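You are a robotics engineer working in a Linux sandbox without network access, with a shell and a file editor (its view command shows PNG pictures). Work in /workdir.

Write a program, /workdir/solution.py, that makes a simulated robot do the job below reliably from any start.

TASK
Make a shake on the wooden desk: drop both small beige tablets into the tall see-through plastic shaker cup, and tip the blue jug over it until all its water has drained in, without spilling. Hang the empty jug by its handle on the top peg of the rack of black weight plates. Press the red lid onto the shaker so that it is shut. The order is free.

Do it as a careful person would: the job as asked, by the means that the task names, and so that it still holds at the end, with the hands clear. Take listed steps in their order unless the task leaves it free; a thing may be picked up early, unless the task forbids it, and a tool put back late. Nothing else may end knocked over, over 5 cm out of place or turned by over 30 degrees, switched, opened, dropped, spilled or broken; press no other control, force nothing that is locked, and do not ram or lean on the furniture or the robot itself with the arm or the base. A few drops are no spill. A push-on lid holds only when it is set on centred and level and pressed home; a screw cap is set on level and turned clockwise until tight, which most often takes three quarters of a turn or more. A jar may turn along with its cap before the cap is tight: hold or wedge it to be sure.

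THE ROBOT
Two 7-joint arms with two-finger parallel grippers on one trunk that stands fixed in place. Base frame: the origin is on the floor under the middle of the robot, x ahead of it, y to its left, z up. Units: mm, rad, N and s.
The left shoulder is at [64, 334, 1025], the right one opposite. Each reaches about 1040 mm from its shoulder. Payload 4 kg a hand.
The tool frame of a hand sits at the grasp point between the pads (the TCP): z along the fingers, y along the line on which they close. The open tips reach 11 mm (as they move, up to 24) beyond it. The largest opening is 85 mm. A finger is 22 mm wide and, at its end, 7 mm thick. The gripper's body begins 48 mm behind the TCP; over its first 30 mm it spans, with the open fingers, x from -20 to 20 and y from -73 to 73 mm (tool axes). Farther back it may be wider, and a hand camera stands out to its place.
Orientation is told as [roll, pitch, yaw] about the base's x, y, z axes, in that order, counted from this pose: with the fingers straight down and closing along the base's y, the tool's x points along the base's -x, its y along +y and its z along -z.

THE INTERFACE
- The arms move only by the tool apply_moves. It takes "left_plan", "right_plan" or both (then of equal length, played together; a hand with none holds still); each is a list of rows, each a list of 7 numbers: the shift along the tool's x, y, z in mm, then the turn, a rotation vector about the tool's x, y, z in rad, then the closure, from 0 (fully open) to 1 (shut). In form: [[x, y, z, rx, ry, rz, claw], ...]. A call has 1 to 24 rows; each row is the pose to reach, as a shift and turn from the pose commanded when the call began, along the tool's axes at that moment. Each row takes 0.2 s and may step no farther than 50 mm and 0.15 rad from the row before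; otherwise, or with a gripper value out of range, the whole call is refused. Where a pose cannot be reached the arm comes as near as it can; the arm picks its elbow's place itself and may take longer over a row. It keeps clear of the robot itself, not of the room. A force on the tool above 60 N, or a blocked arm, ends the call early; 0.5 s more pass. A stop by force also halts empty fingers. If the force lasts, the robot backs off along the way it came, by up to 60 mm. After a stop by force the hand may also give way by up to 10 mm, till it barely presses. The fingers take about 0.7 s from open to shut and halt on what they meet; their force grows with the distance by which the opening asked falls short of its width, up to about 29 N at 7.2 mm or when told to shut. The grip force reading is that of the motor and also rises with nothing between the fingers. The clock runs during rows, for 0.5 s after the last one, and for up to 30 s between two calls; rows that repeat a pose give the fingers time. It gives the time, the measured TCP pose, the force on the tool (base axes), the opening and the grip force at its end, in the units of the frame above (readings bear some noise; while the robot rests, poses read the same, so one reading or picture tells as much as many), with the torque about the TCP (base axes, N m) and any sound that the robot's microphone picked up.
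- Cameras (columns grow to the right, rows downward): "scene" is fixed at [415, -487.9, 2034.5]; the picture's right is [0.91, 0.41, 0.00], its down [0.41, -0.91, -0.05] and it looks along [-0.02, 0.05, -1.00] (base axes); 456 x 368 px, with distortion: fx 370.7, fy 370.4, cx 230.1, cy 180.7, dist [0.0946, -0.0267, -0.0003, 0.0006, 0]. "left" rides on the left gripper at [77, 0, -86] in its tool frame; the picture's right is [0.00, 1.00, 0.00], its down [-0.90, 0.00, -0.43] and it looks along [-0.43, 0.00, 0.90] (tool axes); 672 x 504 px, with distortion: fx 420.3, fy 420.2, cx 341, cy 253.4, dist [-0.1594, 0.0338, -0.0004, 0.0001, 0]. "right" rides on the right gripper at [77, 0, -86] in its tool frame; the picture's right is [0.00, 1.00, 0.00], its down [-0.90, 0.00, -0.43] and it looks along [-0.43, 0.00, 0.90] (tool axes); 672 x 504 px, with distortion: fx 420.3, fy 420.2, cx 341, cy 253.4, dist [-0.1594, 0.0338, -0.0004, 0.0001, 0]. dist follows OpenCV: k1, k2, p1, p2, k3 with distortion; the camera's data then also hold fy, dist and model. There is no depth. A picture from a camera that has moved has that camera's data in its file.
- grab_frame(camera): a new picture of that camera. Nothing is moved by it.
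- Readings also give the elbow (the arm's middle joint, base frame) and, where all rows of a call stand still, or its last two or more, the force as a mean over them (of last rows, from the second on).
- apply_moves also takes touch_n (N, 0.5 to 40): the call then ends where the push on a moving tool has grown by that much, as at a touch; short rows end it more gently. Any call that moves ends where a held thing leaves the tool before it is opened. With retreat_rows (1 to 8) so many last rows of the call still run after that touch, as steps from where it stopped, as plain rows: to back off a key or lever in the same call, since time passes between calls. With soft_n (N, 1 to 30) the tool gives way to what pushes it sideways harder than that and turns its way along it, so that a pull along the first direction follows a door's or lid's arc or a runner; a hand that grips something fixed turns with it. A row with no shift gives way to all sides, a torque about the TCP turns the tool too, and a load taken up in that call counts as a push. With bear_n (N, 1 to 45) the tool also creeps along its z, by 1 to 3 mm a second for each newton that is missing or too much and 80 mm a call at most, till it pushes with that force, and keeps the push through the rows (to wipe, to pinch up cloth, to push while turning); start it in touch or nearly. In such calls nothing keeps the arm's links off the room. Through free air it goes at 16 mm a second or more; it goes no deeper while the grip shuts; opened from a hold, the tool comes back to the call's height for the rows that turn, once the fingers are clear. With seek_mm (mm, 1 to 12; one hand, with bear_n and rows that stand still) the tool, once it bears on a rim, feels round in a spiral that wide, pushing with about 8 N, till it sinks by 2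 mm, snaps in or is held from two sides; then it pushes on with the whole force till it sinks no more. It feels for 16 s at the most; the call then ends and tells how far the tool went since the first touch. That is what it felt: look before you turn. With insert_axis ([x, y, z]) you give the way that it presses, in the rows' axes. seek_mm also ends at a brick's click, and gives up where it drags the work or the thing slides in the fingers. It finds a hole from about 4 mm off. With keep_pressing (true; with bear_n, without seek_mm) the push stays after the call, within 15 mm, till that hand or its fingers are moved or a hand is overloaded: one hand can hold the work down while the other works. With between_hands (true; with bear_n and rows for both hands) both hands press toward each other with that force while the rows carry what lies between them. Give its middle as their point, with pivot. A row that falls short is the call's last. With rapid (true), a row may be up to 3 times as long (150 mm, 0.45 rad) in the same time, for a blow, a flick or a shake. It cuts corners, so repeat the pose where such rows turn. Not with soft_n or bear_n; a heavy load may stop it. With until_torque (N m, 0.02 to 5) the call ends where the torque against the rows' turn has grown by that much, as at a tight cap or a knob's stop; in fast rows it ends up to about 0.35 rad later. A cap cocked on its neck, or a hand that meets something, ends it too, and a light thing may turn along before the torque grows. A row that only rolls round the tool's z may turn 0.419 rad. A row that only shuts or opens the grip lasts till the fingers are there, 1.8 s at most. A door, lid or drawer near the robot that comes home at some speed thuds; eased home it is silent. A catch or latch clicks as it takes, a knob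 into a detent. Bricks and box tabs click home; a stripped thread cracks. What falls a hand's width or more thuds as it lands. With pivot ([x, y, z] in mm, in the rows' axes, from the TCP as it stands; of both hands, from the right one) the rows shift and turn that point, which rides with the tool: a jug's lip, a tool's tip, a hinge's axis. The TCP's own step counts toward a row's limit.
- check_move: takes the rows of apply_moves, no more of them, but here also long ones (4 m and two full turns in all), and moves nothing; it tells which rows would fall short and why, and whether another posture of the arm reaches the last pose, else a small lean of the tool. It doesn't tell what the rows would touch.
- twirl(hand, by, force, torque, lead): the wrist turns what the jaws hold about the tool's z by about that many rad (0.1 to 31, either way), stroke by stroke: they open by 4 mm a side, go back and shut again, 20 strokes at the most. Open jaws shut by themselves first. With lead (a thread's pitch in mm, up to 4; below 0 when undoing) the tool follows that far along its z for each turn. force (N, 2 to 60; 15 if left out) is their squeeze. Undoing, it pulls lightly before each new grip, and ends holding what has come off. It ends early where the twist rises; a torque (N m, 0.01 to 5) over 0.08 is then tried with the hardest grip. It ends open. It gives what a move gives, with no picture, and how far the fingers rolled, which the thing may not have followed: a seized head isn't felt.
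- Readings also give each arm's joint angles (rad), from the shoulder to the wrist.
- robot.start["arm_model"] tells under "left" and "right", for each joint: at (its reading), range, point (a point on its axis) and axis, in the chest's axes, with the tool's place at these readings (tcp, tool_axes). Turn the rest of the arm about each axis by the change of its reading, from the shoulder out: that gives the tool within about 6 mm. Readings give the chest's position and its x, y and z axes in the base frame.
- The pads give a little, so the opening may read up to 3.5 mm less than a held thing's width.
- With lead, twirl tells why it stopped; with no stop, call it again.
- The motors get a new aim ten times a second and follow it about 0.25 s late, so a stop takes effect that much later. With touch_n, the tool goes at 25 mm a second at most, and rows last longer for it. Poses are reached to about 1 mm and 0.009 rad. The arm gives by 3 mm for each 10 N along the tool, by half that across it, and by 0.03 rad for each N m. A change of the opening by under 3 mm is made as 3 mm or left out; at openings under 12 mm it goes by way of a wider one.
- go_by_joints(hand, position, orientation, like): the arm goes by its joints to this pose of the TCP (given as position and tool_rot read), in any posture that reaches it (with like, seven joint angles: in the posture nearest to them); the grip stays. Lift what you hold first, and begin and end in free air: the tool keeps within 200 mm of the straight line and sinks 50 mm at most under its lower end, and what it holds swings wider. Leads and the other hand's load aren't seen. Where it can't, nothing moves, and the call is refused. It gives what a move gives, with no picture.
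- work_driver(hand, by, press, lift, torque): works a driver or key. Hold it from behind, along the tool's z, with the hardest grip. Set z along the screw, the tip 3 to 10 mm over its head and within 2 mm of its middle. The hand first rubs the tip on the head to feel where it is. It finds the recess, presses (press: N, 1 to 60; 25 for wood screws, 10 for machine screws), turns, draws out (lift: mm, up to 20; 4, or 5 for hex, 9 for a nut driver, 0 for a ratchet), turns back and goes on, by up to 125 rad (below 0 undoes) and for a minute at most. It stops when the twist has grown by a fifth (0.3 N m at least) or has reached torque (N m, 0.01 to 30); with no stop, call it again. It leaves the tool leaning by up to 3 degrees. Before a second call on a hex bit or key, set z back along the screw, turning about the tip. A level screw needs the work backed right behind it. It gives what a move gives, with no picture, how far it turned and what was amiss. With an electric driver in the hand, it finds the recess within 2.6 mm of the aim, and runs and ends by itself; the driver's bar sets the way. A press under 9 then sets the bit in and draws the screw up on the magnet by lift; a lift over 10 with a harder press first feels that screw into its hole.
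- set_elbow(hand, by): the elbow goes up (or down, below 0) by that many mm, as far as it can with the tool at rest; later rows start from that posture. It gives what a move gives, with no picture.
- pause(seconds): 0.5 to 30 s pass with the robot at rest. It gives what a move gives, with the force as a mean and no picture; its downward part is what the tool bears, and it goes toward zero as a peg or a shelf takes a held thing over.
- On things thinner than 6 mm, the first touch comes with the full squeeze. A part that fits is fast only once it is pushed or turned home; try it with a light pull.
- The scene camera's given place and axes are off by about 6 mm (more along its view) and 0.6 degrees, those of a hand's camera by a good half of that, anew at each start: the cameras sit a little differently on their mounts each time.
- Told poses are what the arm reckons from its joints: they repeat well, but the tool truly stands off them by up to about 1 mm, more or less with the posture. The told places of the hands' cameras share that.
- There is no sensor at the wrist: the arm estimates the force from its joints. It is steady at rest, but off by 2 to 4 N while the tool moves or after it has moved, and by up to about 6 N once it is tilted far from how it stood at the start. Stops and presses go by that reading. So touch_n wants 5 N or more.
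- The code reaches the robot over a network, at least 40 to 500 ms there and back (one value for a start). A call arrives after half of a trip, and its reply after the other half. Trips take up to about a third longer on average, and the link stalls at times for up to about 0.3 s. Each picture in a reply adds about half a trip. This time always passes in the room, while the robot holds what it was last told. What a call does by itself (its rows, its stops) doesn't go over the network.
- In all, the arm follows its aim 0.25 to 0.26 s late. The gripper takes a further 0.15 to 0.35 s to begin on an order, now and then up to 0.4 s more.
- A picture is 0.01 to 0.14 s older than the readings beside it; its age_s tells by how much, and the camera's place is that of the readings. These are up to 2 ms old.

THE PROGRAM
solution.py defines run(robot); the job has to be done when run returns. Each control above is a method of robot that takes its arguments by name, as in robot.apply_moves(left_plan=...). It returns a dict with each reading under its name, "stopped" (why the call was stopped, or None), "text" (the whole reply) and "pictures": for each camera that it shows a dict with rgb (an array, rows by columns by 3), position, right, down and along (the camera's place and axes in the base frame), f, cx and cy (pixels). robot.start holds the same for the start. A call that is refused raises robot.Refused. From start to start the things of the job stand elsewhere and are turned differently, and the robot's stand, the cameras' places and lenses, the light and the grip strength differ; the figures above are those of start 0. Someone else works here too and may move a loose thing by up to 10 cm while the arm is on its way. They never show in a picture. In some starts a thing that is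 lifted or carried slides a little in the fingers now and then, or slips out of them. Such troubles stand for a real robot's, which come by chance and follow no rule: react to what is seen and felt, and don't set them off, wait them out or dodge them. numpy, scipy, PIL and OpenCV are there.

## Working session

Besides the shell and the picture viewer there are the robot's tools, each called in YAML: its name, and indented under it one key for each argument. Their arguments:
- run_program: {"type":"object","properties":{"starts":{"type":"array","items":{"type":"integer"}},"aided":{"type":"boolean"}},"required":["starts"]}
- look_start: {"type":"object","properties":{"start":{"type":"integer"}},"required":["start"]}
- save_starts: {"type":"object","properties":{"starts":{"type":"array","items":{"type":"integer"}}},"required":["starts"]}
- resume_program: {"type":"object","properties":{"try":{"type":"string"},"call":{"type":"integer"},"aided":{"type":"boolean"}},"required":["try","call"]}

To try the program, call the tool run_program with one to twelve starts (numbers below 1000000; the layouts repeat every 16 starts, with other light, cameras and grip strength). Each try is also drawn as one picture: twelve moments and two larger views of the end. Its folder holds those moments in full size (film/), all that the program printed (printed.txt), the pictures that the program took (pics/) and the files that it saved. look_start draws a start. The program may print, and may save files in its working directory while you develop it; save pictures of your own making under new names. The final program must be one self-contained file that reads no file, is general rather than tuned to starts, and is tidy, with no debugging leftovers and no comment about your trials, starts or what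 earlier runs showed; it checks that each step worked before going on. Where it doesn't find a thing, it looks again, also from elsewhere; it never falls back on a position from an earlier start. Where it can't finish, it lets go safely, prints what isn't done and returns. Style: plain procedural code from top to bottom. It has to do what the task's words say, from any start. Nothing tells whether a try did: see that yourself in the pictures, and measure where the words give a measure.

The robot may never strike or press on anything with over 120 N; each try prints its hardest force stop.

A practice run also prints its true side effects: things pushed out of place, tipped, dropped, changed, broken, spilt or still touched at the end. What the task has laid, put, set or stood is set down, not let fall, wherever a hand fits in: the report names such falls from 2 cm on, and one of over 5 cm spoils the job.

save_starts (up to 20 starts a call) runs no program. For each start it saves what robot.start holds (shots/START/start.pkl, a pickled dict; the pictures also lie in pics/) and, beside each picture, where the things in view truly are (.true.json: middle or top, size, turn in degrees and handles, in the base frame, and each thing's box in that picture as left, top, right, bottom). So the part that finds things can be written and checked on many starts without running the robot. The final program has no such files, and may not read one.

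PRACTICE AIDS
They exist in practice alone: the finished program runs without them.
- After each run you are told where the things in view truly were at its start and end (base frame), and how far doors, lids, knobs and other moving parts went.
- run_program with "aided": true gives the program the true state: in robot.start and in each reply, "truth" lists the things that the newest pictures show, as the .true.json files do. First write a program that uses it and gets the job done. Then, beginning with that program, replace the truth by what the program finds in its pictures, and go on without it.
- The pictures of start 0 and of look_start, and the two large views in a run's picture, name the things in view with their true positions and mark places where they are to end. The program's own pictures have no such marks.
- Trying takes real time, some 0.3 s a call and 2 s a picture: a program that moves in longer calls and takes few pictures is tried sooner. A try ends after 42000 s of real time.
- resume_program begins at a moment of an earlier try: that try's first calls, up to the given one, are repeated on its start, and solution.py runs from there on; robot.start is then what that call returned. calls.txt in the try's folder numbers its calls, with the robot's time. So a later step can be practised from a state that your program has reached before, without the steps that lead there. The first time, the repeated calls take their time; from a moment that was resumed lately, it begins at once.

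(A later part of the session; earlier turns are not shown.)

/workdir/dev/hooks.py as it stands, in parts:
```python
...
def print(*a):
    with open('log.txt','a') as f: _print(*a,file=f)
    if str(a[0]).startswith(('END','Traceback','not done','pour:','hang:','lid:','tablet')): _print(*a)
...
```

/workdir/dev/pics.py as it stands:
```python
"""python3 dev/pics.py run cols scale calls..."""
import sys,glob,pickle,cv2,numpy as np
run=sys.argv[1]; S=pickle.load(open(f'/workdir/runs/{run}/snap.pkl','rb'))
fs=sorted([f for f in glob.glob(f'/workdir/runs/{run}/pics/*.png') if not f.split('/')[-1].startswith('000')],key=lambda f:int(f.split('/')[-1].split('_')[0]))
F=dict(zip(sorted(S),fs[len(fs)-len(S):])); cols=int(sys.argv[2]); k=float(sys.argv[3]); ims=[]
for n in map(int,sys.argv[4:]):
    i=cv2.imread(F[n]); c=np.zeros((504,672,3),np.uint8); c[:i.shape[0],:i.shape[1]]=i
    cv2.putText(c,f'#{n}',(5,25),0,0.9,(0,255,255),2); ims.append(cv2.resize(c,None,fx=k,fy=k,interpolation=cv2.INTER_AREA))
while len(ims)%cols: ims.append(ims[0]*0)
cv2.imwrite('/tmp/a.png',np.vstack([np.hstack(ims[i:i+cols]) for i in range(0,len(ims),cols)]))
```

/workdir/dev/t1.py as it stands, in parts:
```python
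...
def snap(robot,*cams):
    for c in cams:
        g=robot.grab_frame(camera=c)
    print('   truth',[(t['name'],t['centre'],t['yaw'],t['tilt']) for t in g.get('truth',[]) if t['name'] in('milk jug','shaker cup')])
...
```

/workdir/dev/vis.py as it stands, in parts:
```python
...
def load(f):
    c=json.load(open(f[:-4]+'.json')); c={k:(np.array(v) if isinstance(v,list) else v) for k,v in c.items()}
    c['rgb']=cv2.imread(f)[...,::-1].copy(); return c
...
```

```bash
cd /workdir && cat dev/src/h_ways.py dev/src/c_space.py
```

```text
# ---------------------------------------------------------------- the ways of each step

BACK_OFF = shift(0, 0, -85)
# For each kind of thing: its width in the fingers, their opening on the way to it, and the opening to ask
# for a grip. The tablets are soft and bear only a light one.
WIDTHS = {"jug": (66, 85, 0), "lid": (31, 52, 0), "tablet": (30, 50, 27.3)}
# The jug's tilt, its lip's distance from the shaker's axis, and the lip's height over the rim.
POUR_STAGES = np.array([(0, 65, 112), (12, 32, 96), (25, 15, 75), (38, 12, 62), (49, 12, 45), (60, 12, 30),
                        (75, 12, 20), (95, 10, 15), (110, 8, 14), (122, 6, 14)])
OVER_CUP = CUP_HEIGHT + np.array([12, 40])    # heights at which the jug's foot may pass over the shaker
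DRAINING_TILT = 108
WIDEST_SWING = 240 * DEG
HANG_TILT = 64 * DEG


def jug_grips(sides, leans):
    """Grips from above, and their costs. The fingertips reach down the jug's shoulder, near to its centre
    of weight, so that it does not swing. The wrist leans toward a side, counted from the handle; where
    handle or spout then come near a finger's links, the grip is a little higher."""
    side, lean = grid(np.array(sides) * DEG, np.array(leans) * DEG)
    askew = np.abs(np.sin(side) * np.sin(lean))
    usable = (askew < 0.44) & ((lean < 50 * DEG) | (np.cos(side) < 0))
    grips = shift(0, 0, 71 + 30 * np.maximum(askew - 0.2, 0)) @ leaning(side, lean)
    return grips[usable], (1.2 * np.sin(side) ** 2 + 3 * askew ** 2 + 0.5 * lean ** 2)[usable]


ASKEW = np.array([-40, -30, -15, 0, 15, 30, 40])
POUR_GRIPS = jug_grips(ASKEW, [15, 30, 45])
HANG_GRIPS = jug_grips(np.arange(156, 205, 12), [-15, 0, 15, 30, 45, 60])    # more askew, a finger meets the peg
CARRY_GRIPS = jug_grips(np.concatenate([ASKEW, 180 + ASKEW]), [0, 15, 30, 45, 60])


def low_grips(floor, leans):
    """Grips from all sides on something round, with the fingertips just over a floor, and their leans.
    With a lean below zero the camera is underneath."""
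    side, lean = grid(np.arange(0, 360, 10) * DEG, np.array(leans) * DEG)
    slant = np.abs(lean)
    height = floor + 11 * (np.cos(slant) + np.sin(slant)) - 1.4 * np.sin(2 * slant)
    return shift(0, 0, height) @ leaning(side, lean) @ shift(0, 0, -12), lean


def pick_way(name, poses, grips, back=BACK_OFF):
    """From the pose where the camera has a last look to the grip."""
    return ([poses @ grips @ back, poses @ grips],
            [leg(85, without=[name]), leg(WIDTHS[kind_of(name)][1], without=[name], touching=["desk"])])


def laden(name, *touching):
    return leg(WIDTHS[kind_of(name)][0], name, touching=touching)


def level(pose):
    """A pose set upright."""
    return shift(*np.moveaxis(spot(pose), -1, 0)) @ turn("z", heading(pose))


def carry_keys(start, swing, goal, height):
    """The upright jug's poses: up or down to a height over the desk, then to above the goal while it
    turns by a swing."""
    first, last = (level(raised(pose, DESK_HEIGHT + height - spot(pose)[..., 2])) for pose in (start, goal))
    halfway = shift(*np.moveaxis((spot(first) + spot(last)) / 2, -1, 0)) @ turn("z", heading(start) + swing / 2)
    return [first, halfway, last]


def pouring(bearing, tilt):
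    """The jug's pose over the shaker, with its handle toward a bearing."""
    out, height = (np.interp(tilt, POUR_STAGES[:, 0], POUR_STAGES[:, k]) for k in (1, 2))
    return (shift(*spot(WORLD["cup"])) @ turn("z", bearing) @ shift(out, 0, CUP_HEIGHT + height)
            @ turn("y", -tilt * DEG) @ shift(*-JUG_LIP))


def pour_way(jug, grips, swing, height):
    """From the upright jug to the end of pouring. The jug first halts where the camera sees the shaker
    past it: the farther out, the more the hand leans."""
    keys = [pouring(heading(jug) + swing, tilt) for tilt in POUR_STAGES[:, 0]]
    halt = keys[0] @ shift(3 * np.maximum(np.arccos(-grips[..., 2, 2]) / DEG - 25, 0), 0, 0)
    legs = [laden("jug", "desk", "cup", *TABLETS), laden("jug"), laden("jug")] + [laden("jug", "cup")] * len(keys)
    return [key @ grips for key in carry_keys(jug, swing, halt, height) + [halt] + keys[1:]], legs


def pour_plans(jugs, widest, wanted=1):
    """Ways to take up the jug from one of these poses and empty it, with a swing between the two."""
    grips, costs = POUR_GRIPS
    g, bearing = grid(range(len(grips)), np.arange(0, 360, 15) * DEG)
    tipping = best_ways([pouring(bearing, tilt) @ grips[g] for tilt in POUR_STAGES[:, 0]],
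                        [laden("jug", "cup")] * len(POUR_STAGES), grips[g], costs[g], wanted=200 // len(jugs) + 10)
    tipping = least_costs(tipping, range(len(g)), len(g))
    j, t, extra, height = grid(range(len(jugs)), np.flatnonzero(np.isfinite(np.minimum(*tipping.values()))),
                               [-1, 0, 1], OVER_CUP)
    swing = wrap(bearing[t] - heading(jugs[j])) + 2 * np.pi * extra
    j, t, swing, height = (values[np.abs(swing) <= widest] for values in (j, t, swing, height))
    pick, pick_legs = pick_way("jug", jugs[j], grips[g[t]])
    way, legs = pour_way(jugs[j], grips[g[t]], swing, height)
    plans = best_ways(pick + way, pick_legs + legs, grips[g[t]],
                      {hand: costs[g[t]] + 0.3 * tipping[hand][t] for hand in HANDS}, wanted=wanted)
    return [dict(plan, stand=j[plan["index"]]) for plan in plans]


def hanging(side, tilt, skew, depth):
    """The jug's pose with its handle's hole on the peg's axis and its mouth to one side."""
    return (WORLD["rack"] @ shift(depth, 0, 0) @ turn("z", side * np.pi / 2 + skew) @ turn("y", -tilt)
            @ shift(*-JUG_HOLE))


def hang_choices():
    """Attitudes and depths in which the jug may go onto the peg, and their costs."""
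    either_way = np.array([-1, 0, 1]) * DEG
    side, tilt, skew, depth = grid([-1, 1], HANG_TILT + 12 * either_way, 10 * either_way, [28, 42])
    return np.stack([side, tilt, skew, depth], 1), np.abs(tilt - HANG_TILT) * 4 + np.abs(skew) * 8 + (depth < 30)


def hang_way(grips, choices):
    """Onto the peg, and the open hand's way back from the hanging jug."""
    side, tilt, skew, depth = choices.T
    hung = hanging(side, tilt, skew, depth) @ grips
    way = [hanging(side, tilt, skew, -45) @ grips, hung, raised(hung, -5), raised(hung, -5) @ BACK_OFF]
    return way, [laden("jug"), laden("jug", "peg"), laden("jug", "peg"), leg(85, without=["jug"])]


def hang_plans(jugs, wanted=1):
    """Ways to take up the jug from one of these poses with a grip by which it can be hung up. The
    camera is then on the handle's side, and sees both the handle and the peg."""
    grips, costs = HANG_GRIPS
    if "hang costs" not in STATE:
        choices, choice_costs = hang_choices()
        g, c = grid(range(len(grips)), range(len(choices)))
        plans = best_ways(*hang_way(grips[g], choices[c]), grips[g], costs[g] + choice_costs[c], wanted=300)
        STATE["hang costs"] = least_costs(plans, g, len(grips))
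    j, g = grid(range(len(jugs)), range(len(grips)))
    way, legs = pick_way("jug", jugs[j], grips[g])
    plans = best_ways(way + [raised(way[1], 60)], legs + [laden("jug", "desk", *TABLETS)], grips[g],
                      {hand: STATE["hang costs"][hand][g] for hand in HANDS}, wanted=wanted)
    return [dict(plan, stand=j[plan["index"]]) for plan in plans]


def free_places(name):
    """Poses on the desk where a thing has room."""
    x, y, angle = grid(np.arange(-600, -120, 40), np.arange(-55, -240, -35), np.arange(0, 360, 20) * DEG)
    poses, balls = WORLD["desk"] @ shift(x, y, 0) @ turn("z", angle), LOAD_BALLS[kind_of(name)]
    return poses[gap(carried(poses, balls[:, :3]), balls[:, 3], solids([name, "desk"])) > 22]


def nearby_places(name, grip, load):
    """Poses to set a load down in after a mishap, and their costs. Where the arm reaches no upright one,
    the load may be set on the edge of its foot, from where it rocks upright."""
    places = np.array([on_desk(WORLD[name]), *free_places(name)])
    costs = apart(places, load) / 100 + np.abs(wrap(heading(places) - heading(load)))
    costs += penalty(-spot(inverse(WORLD["desk"]) @ places)[:, 1], 30, 65)
    slants = [pose_of((0, 0, 25 * abs(angle)), angle * grip[:3, 1]) for angle in np.array([0, 7, -7]) * DEG]
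    return np.concatenate([places @ slant for slant in slants]), np.concatenate([costs, costs + 12, costs + 12])


def rated_stands(stands, plans_for):
    """The cost of the jug's next step from each pose on the desk. Where that step is not possible, a pose
    counts as a poor stop on the way to the best one."""
    plans = plans_for(stands) if len(stands) else []
    best = stands[plans[0]["stand"]] if plans else WORLD["cup"]
    costs = 20 + 3 * np.abs(wrap(heading(stands) - heading(best))) + apart(stands, best) / 100
    for plan in reversed(plans):
        costs[plan["stand"]] = plan["cost"]
    return costs


def standing_way(name, grips, places):
    """Down onto the desk, and the open hand's way back."""
    down = places @ grips
    return ([raised(down, 35), down, down @ BACK_OFF],
            [laden(name), laden(name, "desk"), leg(WIDTHS[kind_of(name)][1], without=[name], touching=["desk"])])


def shift_plans(stands, stand_costs):
    """Ways to take up the jug and carry it, upright, to a better stand."""
    jug, (grips, costs) = WORLD["jug"], CARRY_GRIPS
    picks = least_costs(best_ways(*pick_way("jug", jug, grips), grips, costs, wanted=20), range(len(grips)), len(grips))
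    for most in (40, 200, len(stands)):
        g, height, s, extra = grid(np.flatnonzero(np.isfinite(np.minimum(*picks.values()))), [35, CUP_HEIGHT + 25],
                                   np.argsort(stand_costs)[:most], [-1, 0, 1])
        swing = wrap(heading(stands[s]) - heading(jug)) + 2 * np.pi * extra
        g, height, s, swing = (values[np.abs(swing) <= WIDEST_SWING] for values in (g, height, s, swing))
        (pick, pick_legs), (down, down_legs) = pick_way("jug", jug, grips[g]), standing_way("jug", grips[g], stands[s])
        way = pick + [key @ grips[g] for key in carry_keys(jug, swing, stands[s], height)] + down
        legs = pick_legs + [laden("jug", "desk", "cup", *TABLETS), laden("jug"), laden("jug")] + down_legs
        plans = best_ways(way, legs, grips[g],
                          {hand: 0.5 * picks[hand][g] + stand_costs[s] + height / 100 for hand in HANDS})
        if plans:
            break
    return plans


def sighting(tools):
    """Poses, turned like these, from which the camera sees the shaker's whole rim past a small load."""
    to_rim = spot(raised(WORLD["cup"], CUP_HEIGHT)) - spot(tools)
    return shift(*np.moveaxis(to_rim, -1, 0)) @ tools @ shift(-51, 0, -118)


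def drop_way(grip):
    """A tablet's way down to just over the shaker's mouth, in any pose of the hand."""
    side, lean, height = grid(np.arange(0, 360, 15) * DEG, np.arange(0, 61, 15) * DEG, [14, 24, 34])
    middle = carried(inverse(grip), [(0, 0, TABLET_HEIGHT / 2)])[0]
    over = shift(*spot(WORLD["cup"])) @ shift(0, 0, CUP_HEIGHT + height) @ leaning(side, lean) @ shift(*-middle)
    return [sighting(over), raised(over, 25), over], [leg(50)] * 3, lean ** 2 + height / 20


def tablet_plans(name):
    """Ways to take up a tablet with a hand that also reaches over the shaker. At the end of its reach the
    hand comes from less far back."""
    grips, lean = low_grips(2.5, np.arange(-40, 71, 5))
    way, legs, costs = drop_way(grips[0])
    drops = least_costs(best_ways(way, legs, costs=costs), np.zeros(len(costs), int), 1)
    g, back = grid(range(len(grips)), [85, 45])
    costs = lean[g] ** 2 + (lean[g] < 0) + 4 * (back < 85)
    return best_ways(*pick_way(name, WORLD[name], grips[g], shift(0, 0, -back)), grips[g],
                     {hand: costs + drops[hand] for hand in HANDS})


def closing_way(grips, angle):
    """The lid's way down onto the shaker, and the open hand's way back."""
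    seated = raised(WORLD["cup"], CUP_HEIGHT) @ turn("z", angle) @ grips
    way = [sighting(seated), raised(seated, 30), raised(seated, -8), raised(seated, 50)]
    return way, [laden("lid"), laden("lid"), leg(31, without=["lid", "cup"]), leg(52, without=["lid", "cup"])]


def lid_plans():
    leans = [0, 12, 25, 40]
    grips, lean = low_grips(LID_HEIGHT + 1.5, leans)
    group = np.arange(len(grips)) % len(leans)
    closing = least_costs(best_ways(*closing_way(grips, 0), grips, 8 * lean, wanted=len(grips)), group, len(leans))
    way, legs = pick_way("lid", WORLD["lid"], grips)
    return best_ways(way + [raised(way[1], 80)], legs + [laden("lid", "desk", *TABLETS)], grips,
                     {hand: closing[hand][group] for hand in HANDS})


# ---------------------------------------------------------------- free space

def block(name, frame, xs, ys, zs):
    sizes = np.array([xs, ys, zs], float)
    return name, frame @ shift(*sizes.mean(1)), (sizes[:, 1] - sizes[:, 0]) / 2, 0.0


def drum(name, frame, radius, low, high):
    return name, frame @ shift(0, 0, (low + high) / 2), np.array([0, 0, (high - low) / 2]), radius


def solids(without=()):
    """Everything that stands in the arms' way. The desk's frame lies on its front corner by the wall,
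    with x toward the wall and y off the desk; the rack's lies at the top peg's tip, with x along it."""
    base = np.eye(4)
    found = [block("robot", base, (-100, 160), (-430, 430), (0, 745)),
             drum("robot", shift(-30, 0, 0), 35, 700, 2000)]
    if "desk" in WORLD:
        desk = WORLD["desk"]
        found += [block("desk", desk, (-2000, 0), (-800, 0), (-800, 0)),
                  block("wall", desk, (15, 400), (-800, 1500), (-800, 1500)),
                  block("wall", desk, (-15, 400), (50, 700), (550, 1500)),
                  block("booth", desk, (-468, -50), (-800, -192), (0, 32)),
                  block("booth", desk, (-180, -70), (-240, -205), (0, 48)),
                  block("booth", desk, (-468, -50), (-800, -243), (0, 333)),
                  block("clutter", desk, (-2000, -468), (-800, -300), (0, 200)),
                  block("clutter", desk, (-2000, -800), (-800, -15), (0, 100)),
                  block("clutter", desk, (-2000, -960), (-800, 0), (0, 230)),
                  drum("clutter", desk @ shift(-667, -82, 0), 58, 0, 18),
                  block("shelf", desk, (-2000, 0), (-800, -450), (560, 900))]
        if "rack" not in WORLD:
            found.append(block("rack", desk, (-270, 0), (150, 1000), (-800, 490)))
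        if not all(name in WORLD for name in ("cup", "jug")):
            found.append(block("unknown", desk, (-1000, 0), (-300, 10), (0, CUP_HEIGHT)))
    if "rack" in WORLD:
        rack = WORLD["rack"]
        along = rack @ turn("y", np.pi / 2)
        found += [drum("peg", along, PEG_RADIUS, 0, PEG_FREE),
                  drum("rack", along, PLATE_RADIUS + 3, PEG_FREE, 150),
                  block("rack", rack, (148, 202), (-27, 27), (-1200, 135)),
                  block("rack", rack, (-2, 150), (-15, 15), (-1200, -205)),
                  block("rack", rack, (95, 150), (-85, 85), (-1200, -138)),
                  block("rack", rack, (50, 150), (-120, 120), (-1200, -340))]
    if "cup" in WORLD:
        found.append(drum("cup", WORLD["cup"], CUP_RADIUS + 1, 0, CUP_HEIGHT))
    if "lid" in WORLD:
        found += [drum("lid", WORLD["lid"], LID_RADIUS, 0, LID_HEIGHT),
                  drum("lid", WORLD["lid"], KNOB_RADIUS, 0, KNOB_TOP)]
    if "jug" in WORLD:
        found += [drum("jug", WORLD["jug"], 38, 0, 100), block("jug", WORLD["jug"], (0, 76), (-6, 6), (24, 92))]
    found += [drum(name, WORLD[name], TABLET_RADIUS, 0, TABLET_HEIGHT) for name in TABLETS if name in WORLD]
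    return [solid for solid in found if solid[0] not in without]


def gap(points, radii, bodies, far=80.0):
    """The least distance from each set of balls to the solids."""
    least = np.full(points.shape[:-2], far)
    if least.size == 0:
        return least
    cloud = points.reshape(-1, 3).T.astype(np.float32)
    middle = (cloud.max(1) + cloud.min(1)) / 2
    spread = cloud.max(1) - middle
    for _, frame, half, radius in bodies:
        back = inverse(frame).astype(np.float32)
        away = np.abs(carried(back, [middle])[0]) - np.abs(back[:3, :3]) @ spread - half - [radius, radius, 0]
        if away.max() > far + radii.max():
            continue
        local = np.abs(back[:3, :3] @ cloud + back[:3, 3:]) - half.astype(np.float32)[:, None]
        local = np.maximum(local, 0)
        side = np.maximum(np.sqrt(local[0] ** 2 + local[1] ** 2) - np.float32(radius), 0)
        distance = np.sqrt(side ** 2 + local[2] ** 2).reshape(points.shape[:-1])
        least = np.minimum(least, (distance - radii).min(-1))
    return least


def fingertip(opening):
    """How far the fingers' ends reach beyond the TCP."""
    return np.sqrt(57.0 ** 2 - (opening / 2 - 5.5) ** 2) - 33


def hand_balls(opening):
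    """Balls (x, y, z, radius) in the tool's frame that cover the pads, and the rest of the hand."""
    y, end = opening / 2, fingertip(opening)
    corners = list(itertools.product((-1, 1), (-1, 1)))
    pads = [(4 * i, (y + 6) * j, end - back, 8) for i, j in corners for back in (7, 20, 33)]
    body = [(7 * i, out * j, z, 13) for i, j in corners
            for out, z in ((y + 18, end - 52), (y / 2 + 39, end - 72), (60, end - 96))]
    body += [(0, 18 * j, -70, 22) for j in (-1, 1)] + [(82, 7 * j, -97, 19) for j in (-1, 1)]
    body += [(-32, 0, -100, 25)] + [(58, 30 * j, -156, 20) for j in (-1, 0, 1)]
    body += [(0, 0, z, 44) for z in (-105, -145, -190, -235)] + [(0, 0, -275, 52), (0, 0, -310, 62)]
    return np.array(pads, float), np.array(body, float)


def ring(radius, z, size, count=6):
    return [(radius * np.cos(a), radius * np.sin(a), z, size) for a in np.arange(count) * 2 * np.pi / count]


LOAD_BALLS = {
    "jug": np.array([(0, 0, 39, 39), (0, 0, 70, 32), (50, 0, 82, 11), (65, 0, 67, 11), (57, 0, 45, 11),
                     (-30, 0, 92, 9)] + ring(19, 10, 11) + ring(24, 92, 9)),
    "lid": np.array(ring(31, 7, 9, 12) + [(0, 0, 17, 17)]),
    "tablet": np.array(ring(8, 8, 9)),
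}


def arm_balls(hand, joints):
    """Balls that cover the upper arm and the forearm."""
    points = forward(hand, joints)[1]
    share = np.linspace(0.2, 1, 5)[:, None]
    shoulder, elbow, wrist = points[..., :1, :], points[..., 2:3, :], points[..., 4:5, :]
    balls = np.concatenate([shoulder + share * (elbow - shoulder), elbow + share * (wrist - elbow)], -2)
    return balls, np.array([58, 52, 52, 58, 70, 58, 50, 46, 50, 62], float)


def kind_of(name):
    return "tablet" if name in TABLETS else name


def other_of(hand):
    return HANDS[1 - HANDS.index(hand)]


def robot_gap(hand, points, radii, other_joints):
    """The least distance from each set of balls to the other arm."""
    other = other_of(hand)
    balls, sizes = arm_balls(other, other_joints)
    tool = forward(other, other_joints)[0]
    balls = np.vstack([balls, carried(tool, [(0, 0, -30), (25, 0, -110), (15, 0, -190)]),
                       ARM[other]["shoulder"] - [(0, 0, 0), (0, 0, 100), (0, 0, 200)]])
    sizes = np.concatenate([sizes, [80, 85, 70, 70, 60, 60]])
    square = (points ** 2).sum(-1)[..., None] - 2 * points @ balls.T + (balls ** 2).sum(-1)
    return (np.sqrt(np.maximum(square, 0)) - sizes - radii[:, None]).min((-1, -2))


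def leg(opening=85.0, load=None, without=(), touching=()):
    """What holds on a stretch of a way: the opening, the thing held, the solids that do not count
    at all, and those that the pads and the thing held may touch."""
    return {"opening": opening, "load": load, "without": [load, *without], "touching": touching}


def hand_gap(hand, tool, grip, stretch):
    """How clear the hand and its load are. The grip is the tool's pose in the load's frame."""
    pads, body = hand_balls(stretch["opening"])
    column = drum("robot", shift(*ARM[hand]["shoulder"]), 85, -300, 70)
    bodies = solids(stretch["without"]) + [column]
    untouched = [solid for solid in bodies if solid[0] not in stretch["touching"]]
    least = np.minimum(gap(carried(tool, body[:, :3]), body[:, 3], bodies),
                       gap(carried(tool, pads[:, :3]), pads[:, 3], untouched))
    if stretch["load"]:
        balls = LOAD_BALLS[kind_of(stretch["load"])]
        least = np.minimum(least, gap(carried(tool @ inverse(grip), balls[:, :3]), balls[:, 3], untouched))
    return least


def arm_gap(hand, joints, stretch, other_joints):
    """How clear the arm is of the room, of its own hand and of the other arm."""
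    balls, sizes = arm_balls(hand, joints)
    room = gap(balls, sizes, solids(stretch["without"]))
    reach = 90 if stretch["load"] == "jug" else 0
    fist = carried(forward(hand, joints)[0], [(0, 0, reach / 2), (0, 0, -30), (25, 0, -110), (15, 0, -190)])
    own = np.linalg.norm(fist[..., :3, None, :] - balls[..., None, :4, :], axis=-1).min((-1, -2)) - 140
    sizes = np.concatenate([sizes, [reach, 80, 85, 70]])
    other = robot_gap(hand, np.concatenate([balls, fist], -2), sizes, other_joints) - 10
    return np.minimum(np.minimum(room, own), other)
```

```bash
cd /workdir && python3 dev/pics.py 028_start123 3 0.66 60 64 67 69 71 77; ls runs/028_start123/film; python3 - <<'E'
import pickle,numpy as np
np.set_printoptions(precision=2,suppress=True,linewidth=200)
S=pickle.load(open('runs/028_start123/snap.pkl','rb'))
for n in (60,62,64,67,69):
    s=S[n]; print(n,list(s.keys())); print(s['tool']); 
E
```

```text
00_0s.png
01_12s.png
02_23s.png
03_36s.png
04_50s.png
05_64s.png
06_85s.png
07_99s.png
08_112s.png
09_125s.png
10_143s.png
11_152s.png
60 ['cam', 'world', 'held', 'standing', 'done', 'pose', 'tool', 'covers', 'offset', 'opening', 'truth', 'aim', 'closure', 'mount']
[[   0.5     0.      0.87  806.71]
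 [   0.     -1.      0.   -127.99]
 [   0.87    0.     -0.5   871.8 ]
 [   0.      0.      0.      1.  ]]
62 ['cam', 'world', 'held', 'standing', 'done', 'pose', 'tool', 'covers', 'offset', 'opening', 'truth', 'aim', 'closure', 'mount']
[[   0.5     0.04    0.87  809.25]
 [   0.02   -1.      0.03 -128.97]
 [   0.87    0.     -0.5   891.36]
 [   0.      0.      0.      1.  ]]
64 ['cam', 'world', 'held', 'standing', 'done', 'pose', 'tool', 'covers', 'offset', 'opening', 'truth', 'aim', 'closure', 'mount']
[[   0.4    -0.61    0.69  786.64]
 [  -0.31   -0.8    -0.52 -143.3 ]
 [   0.86   -0.     -0.51  891.23]
 [   0.      0.      0.      1.  ]]
67 ['cam', 'world', 'held', 'standing', 'done', 'pose', 'tool', 'covers', 'offset', 'opening', 'truth', 'aim', 'closure', 'mount']
[[   0.24   -0.88    0.4   767.68]
 [  -0.44   -0.47   -0.77 -155.34]
 [   0.87    0.01   -0.5   897.33]
 [   0.      0.      0.      1.  ]]
69 ['cam', 'world', 'held', 'standing', 'done', 'pose', 'tool', 'covers', 'offset', 'opening', 'truth', 'aim', 'closure', 'mount']
[[   0.24   -0.88    0.41  734.41]
 [  -0.45   -0.48   -0.75  -84.3 ]
 [   0.86   -0.     -0.51 1031.12]
 [   0.      0.      0.      1.  ]]
```

View /tmp/a.png

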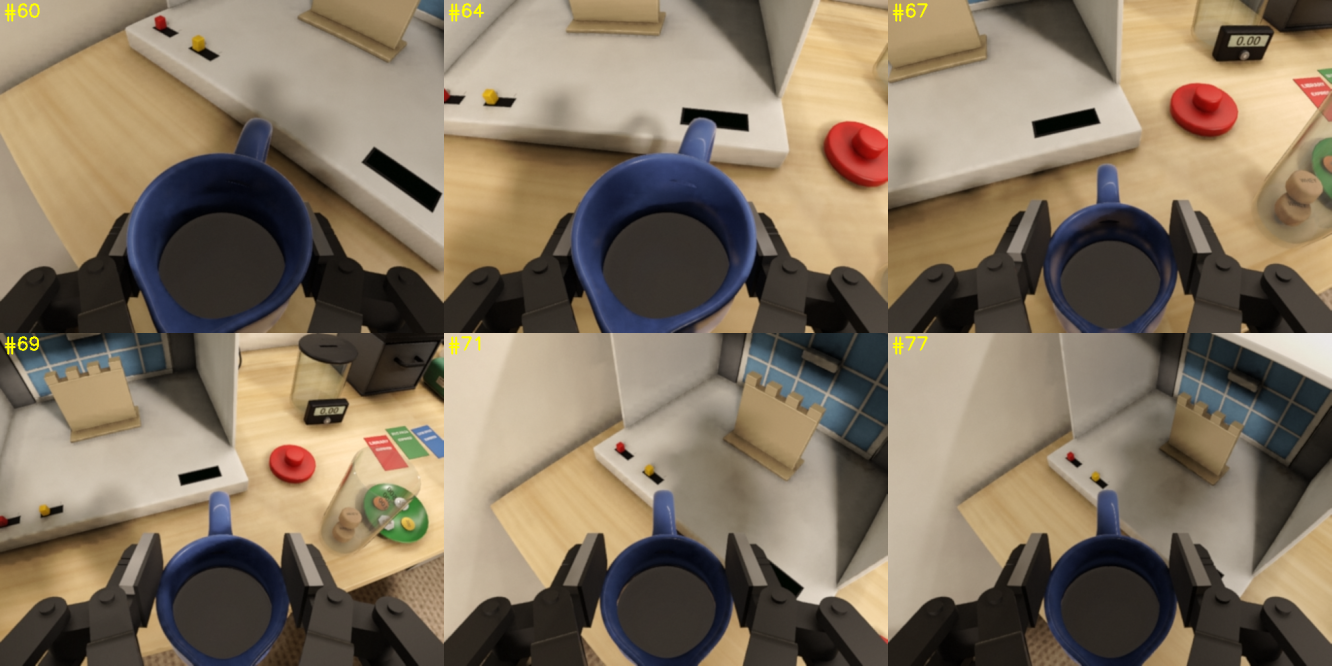

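```bash
cd /workdir && cat dev/src/b_kin.py dev/src/g_look.py; cat dev/probe.py
```

```text
# ---------------------------------------------------------------- the arms' kinematics

def learn_arms(start):
    """Unbend each arm's model to read off its link lengths."""
    for hand in HANDS:
        model = start["arm_model"][hand]
        pose, points, signs = np.eye(4), [], []
        for angle, point, axis in zip(model["at"], np.array(model["point"]), unit(model["axis"])):
            points.append(carried(pose, [point])[0])
            signs.append(np.sign((pose[:3, :3] @ axis).sum()))
            pose = pose @ pose_of(point, -angle * axis) @ shift(*-point)
        tool = np.eye(4)
        tool[:3, :3] = np.round(pose[:3, :3] @ np.transpose(model["tool_axes"]))
        ARM[hand] = {
            "shoulder": np.add(start["chest position"], [points[0][0], points[0][1], points[1][2]]),
            "upper": np.array([0, points[2][1] - points[0][1], points[3][2] - points[1][2]]),
            "fore": np.array([0, points[5][1] - points[2][1], points[5][2] - points[3][2]]),
            "hand": carried(pose, [model["tcp"]])[0, 2] - points[5][2],
            "tool": tool, "signs": np.array(signs), "range": np.transpose(model["range"])}


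def forward(hand, joints):
    """The tool's pose, a point on each joint's axis and each axis."""
    arm = ARM[hand]
    angles = np.moveaxis(joints * arm["signs"], -1, 0)
    links = list(itertools.accumulate((turn(a, angle)[..., :3, :3] for a, angle in zip("zyzyzyz", angles)),
                                      np.matmul))
    elbow = arm["shoulder"] + links[1] @ arm["upper"]
    wrist = elbow + links[3] @ arm["fore"]
    tool = shift(*np.moveaxis(wrist + links[6][..., 2] * arm["hand"], -1, 0))
    tool[..., :3, :3] = links[6] @ arm["tool"][:3, :3]
    points = np.stack([arm["shoulder"] + 0 * elbow] * 2 + [elbow] * 2 + [wrist] * 3, -2)
    axes = np.stack([link[..., 2 - j % 2] * arm["signs"][j] for j, link in enumerate(links)], -2)
    return tool, points, axes


def wrist_of(hand, tool):
    """The wrist's place, counted from the shoulder."""
    return spot(tool) - tool[..., :3, 2] * ARM[hand]["hand"] - ARM[hand]["shoulder"]


def joint_slack(hand, joints):
    """How far a posture is from its nearest joint limit."""
    low, high = ARM[hand]["range"]
    return np.minimum(joints - low, high - joints).min(-1)


def postures(hand, tool):
    """Many postures for each tool pose; those out of reach hold NaN."""
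    arm = ARM[hand]
    (_, a, upper), (_, b, fore) = arm["upper"], arm["fore"]
    t3, bend = grid(np.linspace(-2.4, 2.4, 17), [1, -1])
    wrist = wrist_of(hand, tool)[..., None, :]
    along, across = 2 * upper * fore, 2 * a * fore * np.sin(t3)
    excess = (wrist ** 2).sum(-1) - a * a - b * b - upper ** 2 - fore ** 2 - 2 * a * b * np.cos(t3)
    with np.errstate(invalid="ignore"):
        t4 = np.arctan2(across, along) + np.arccos(excess / np.hypot(along, across))
        vx = fore * np.sin(t4) * np.cos(t3) - b * np.sin(t3)
        vy = fore * np.sin(t4) * np.sin(t3) + b * np.cos(t3) + a
        out = np.sqrt(wrist[..., 0] ** 2 + wrist[..., 1] ** 2 - vy ** 2)
    t1 = np.arctan2(wrist[..., 1], wrist[..., 0]) - np.arctan2(vy, out)
    t2 = np.arctan2(out, wrist[..., 2]) - np.arctan2(vx, upper + fore * np.cos(t4))
    t3 = t3 + 0 * t1
    forearm = turn("z", t1) @ turn("y", t2) @ turn("z", t3) @ turn("y", t4)
    m = np.swapaxes(forearm, -1, -2)[..., :3, :3] @ (tool @ arm["tool"].T)[..., None, :3, :3]
    t5 = np.arctan2(bend * m[..., 1, 2], bend * m[..., 0, 2])
    t6 = bend * np.arccos(np.clip(m[..., 2, 2], -1, 1))
    t7 = np.arctan2(bend * m[..., 2, 1], -bend * m[..., 2, 0])
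    return wrap(np.stack([t1, t2, t3, t4, t5, t6, t7], -1) * arm["signs"])


def track(hand, joints, tool):
    """The posture at a nearby pose, reached with the least motion, and how far it falls short."""
    for _ in range(3):
        now, points, axes = forward(hand, joints)
        slope = np.concatenate([np.cross(axes, spot(now)[..., None, :] - points) / 300, axes], -1)
        error = np.concatenate([(spot(tool) - spot(now)) / 300,
                                np.cross(now[..., :3, :3], tool[..., :3, :3], axis=-2).sum(-1) / 2], -1)
        normal = np.swapaxes(slope, -1, -2) @ slope + 1e-4 * np.eye(6)
        joints = joints + (slope @ np.linalg.solve(normal, error[..., None]))[..., 0]
    return joints, 300 * np.linalg.norm(error, axis=-1)


# ---------------------------------------------------------------- looking

def corrected(view):
    """A hand camera's view, from where that camera is now known to sit."""
    return dict(view, pose=view["tool"] @ STATE["offset"][view["hand"]][1] @ STATE["mount"][view["hand"]])


def taken(hand, picture):
    """A hand camera's view. Those with open fingers are laid over each other, so that the dark pads stand
    out against the brightest that was ever behind them, and tell where that camera really sits."""
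    view, opening, mount = view_of(picture), opening_now(hand), STATE["mount"][hand]
    if opening > 84:
        STATE["brightest"][hand] = np.maximum(STATE["brightest"][hand], view["rgb"])
        offset = camera_offset(dict(view, rgb=STATE["brightest"][hand], pose=mount))
        STATE["offset"][hand] = max(STATE["offset"][hand], offset, key=lambda pair: pair[0])
    tool = view["pose"] @ inverse(mount)
    return corrected(dict(view, hand=hand, tool=tool, covers=placed(tool, pad_pieces(opening) + link_pieces(opening))))


def look(robot, hand):
    return taken(hand, robot.grab_frame(camera=hand)["pictures"][hand])


def look_at(robot, target, distance, steep=15, unlike=(), toward=None):
    """Take a hand's camera to where it has a free view of a point, and return that view."""
    side, zenith, roll, far = grid(np.arange(0, 360, 20) * DEG, np.arange(5, 90, 15) * DEG, np.arange(4) * np.pi / 2,
                                   distance * np.array([1, 1.2]))
    cameras = shift(*target) @ leaning(side, zenith) @ shift(0, 0, -far) @ turn("z", roll) @ turn("y", 18 * DEG)
    sight = spot(cameras)[:, None] + np.linspace(0, 0.7, 8)[:, None] * (target - spot(cameras))[:, None]
    costs = ((zenith / DEG - steep) / 20) ** 2 + 3 * (far / distance - 1) + 0.5 * np.abs(np.sin(roll))
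    costs += penalty(gap(sight, np.zeros(8), solids(["peg", "unknown"])), 5, 30)
    for view in unlike:
        costs += penalty(apart(cameras, view["pose"]), 0, 0.5 * distance)
    if toward is not None:
        costs += (wrap(side - toward) / (40 * DEG)) ** 2
    plan = first_of(best_ways([cameras @ shift(*-CAMERA_PLACE)], [leg()], costs=costs), "look round")
    begin(robot, plan)
    return look(robot, plan["hand"])


def look_at_desk(robot, x, y, unlike=()):
    return look_at(robot, carried(WORLD["desk"], [(x, y, 50)])[0], 370, unlike=unlike)


def past_load(view):
    """The view with what its own hand holds counted among the covers."""
    if view["hand"] not in STATE["held"]:
        return view
    name, grip = STATE["held"][view["hand"]]
    return dict(view, covers=view["covers"] + placed(view["tool"] @ inverse(grip), LOOKS[kind_of(name)][0]))


def on_desk(pose):
    """A pose set upright on the desk's top."""
    return shift(pose[..., 0, 3], pose[..., 1, 3], DESK_HEIGHT) @ turn("z", heading(pose))


def refresh(view):
    """Note where the things that stand on the desk are now. Returns the names of those in this view."""
    view, found = past_load(view), {}
    for name, finder in (("cup", find_cup), ("jug", find_jug), ("lid", find_lid)):
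        pose = finder(view) if name in STATE["standing"] else None
        if pose is not None:
            WORLD[name] = found[name] = on_desk(pose)
    names = [name for name in TABLETS if name in STATE["standing"]]
    poses = find_tablets(view) if names else []
    poses = [pose for pose in poses if "cup" not in WORLD or apart(pose, WORLD["cup"]) > 42]
    pairs = [(apart(pose, WORLD[name]) if name in WORLD else 110 + i, i, name)
             for i, pose in enumerate(poses) for name in names]
    used = set()
    for distance, i, name in sorted(pairs):
        if distance < 130 and i not in used and name not in found:
            WORLD[name] = found[name] = poses[i]
            used.add(i)
    return set(found)


def search(robot, names, views=()):
    """Look over the desk, each time from a new place, until these things are found."""
    views = list(views)
    for x, y in ((-480, -110), (-200, -100), (-350, -110), (-600, -190), (-100, -100), (-450, -100), (-280, -100)):
        if any(name not in WORLD for name in names):
            views.append(look_at_desk(robot, x, y, views))
            refresh(views[-1])
    missing = [name for name in names if name not in WORLD]
    if missing:
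        raise Trouble(f"cannot find: {', '.join(missing)}")


def in_place(view, name):
    """Whether a thing that the hand is about to grip still stands where it did."""
    pose, share = fit(view, kind_of(name), WORLD[name], (2, 2, 1.5, 0, 0, 3))
    return share > (0.17 if name in TABLETS else 0.3) and apart(pose, WORLD[name]) < 5


def looks_as_before(view, name, pose):
    """Whether the load's edges lie in the picture where they did at the last look."""
    pieces, colour, least = LOOKS[name]
    pictures = view["rgb"], STATE.get("load picture", 0 * view["rgb"])
    STATE["load picture"] = view["rgb"]
    points, outward = outline(view, placed(pose, pieces))
    (now, sharp), (then, was_sharp) = (edges_near(dict(view, rgb=rgb), points, outward, colour, 10) for rgb in pictures)
    moved = np.linalg.norm(now - then, axis=1)[np.minimum(sharp, was_sharp) > least]
    return (moved < 0.5).sum() > len(moved) / 2


def measure_grip(view):
    """Tell from the hand's own view how its load sits in the fingers. Where it is not as it was, it is
    sought where its weight would take it: slid down, and swung toward upright."""
    name, grip = STATE["held"][view["hand"]]
    tool = view["tool"]
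    pose, share = fit(view, name, tool @ inverse(grip), (2, 0.7, 2, 1, 2, 1), (8, 4, 3, 3), pivot=tool)
    lost = not looks_as_before(view, name, tool @ inverse(grip)) and share < 0.55
    up = tool[2, :3] * [1, 0, 1]
    upright = wrap(np.arctan2(up[0], up[2]) - np.arctan2(grip[2, 0], grip[2, 2]))
    swings = np.linspace(0, upright, int(abs(upright) / (14 * DEG)) + 1)
    for slide, swing in itertools.product((0, 14, 28), swings) if lost else ():
        guess = tool @ turn("y", swing) @ shift(*-slide * grip[2, :3] * [1, 0, 1]) @ inverse(grip)
        other, better = fit(view, name, guess, (5, 0.7, 5, 1.5, 12, 1.5), (40, 25, 12, 6, 3, 3), pivot=tool)
        better -= 0.1 + abs(swing) / 10
        if better > share:
            pose, share = other, better
        if share > 0.6:
            break
    if share < 0.3:
        raise Trouble(f"the {name} does not sit in the fingers as it should")
    STATE["held"][view["hand"]] = name, inverse(pose) @ tool
    return STATE["held"][view["hand"]][1]


def water_seen(view):
    """Whether the held jug's neck shows grey water. Empty, it is blue or black inside."""
    neck, across = view["tool"] @ inverse(STATE["held"][view["hand"]][1]) @ shift(0, 0, 78), np.arange(-15, 16.0)
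    inside = np.nan_to_num(flattened(view, neck, across, across))
    return ((inside[..., 0] > 25) & ~tints(inside)[2]).mean() > 0.5


def has_slid(grip, shifted=6.5, turned=10):
    """Whether a grip is no longer the one that the way was planned for."""
    change = inverse(STATE["planned grip"]) @ grip
    return np.linalg.norm(spot(change)) > shifted or np.linalg.norm(rotvec_of(change)) > turned * DEG


def firm_grip(view):
    """The grip on the load, which must not have slid."""
    grip = measure_grip(view)
    if has_slid(grip):
        raise Trouble(f"the {STATE['held'][view['hand']][0]} has slid in the fingers")
    return grip


"""python3 dev/probe.py run snapcall gripcall 'python body'"""
import sys,pickle,base64,glob
run,k,g,body=sys.argv[1],int(sys.argv[2]),int(sys.argv[3]),sys.argv[4]
S=pickle.load(open(f'/workdir/runs/{run}/snap.pkl','rb')); s=dict(S[k]); s.pop('covers')
d=pickle.load(open(f"/workdir/shots/{int(run.split('start')[1])%16}/start.pkl",'rb'))
s['start']={k:v for k,v in d.items() if k in('arm_model','chest position')}; s['gripped']=S[g]['aim'][S[g]['cam']]
src=''.join(open(f).read() for f in sorted(glob.glob('/workdir/dev/src/*.py')))
src+=f'''

import pickle,base64
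K=pickle.loads(base64.b64decode({base64.b64encode(pickle.dumps(s))!r}))
def run(robot):
    learn_arms(K['start']); WORLD.update(K['world'])
    STATE.update(reading=robot.start,heard='',held=K['held'],done=K['done'],missed=set(),doubt=0.,standing=K['standing'],chance=np.random.default_rng(0),offset=K['offset'],mount=K['mount'],closure=K['closure'],brightest={{h:0. for h in HANDS}})
    STATE['aim']={{h:tool_now(h) for h in HANDS}}; STATE['gripped at']=K['gripped']; hand=K['cam']
    if hand in STATE['held']: STATE['planned grip']=STATE['held'][hand][1]
'''+''.join('    '+l+'\n' for l in body.split('\n'))
open('/workdir/solution.py','w').write(src+open('/workdir/dev/hooks.py').read())
```

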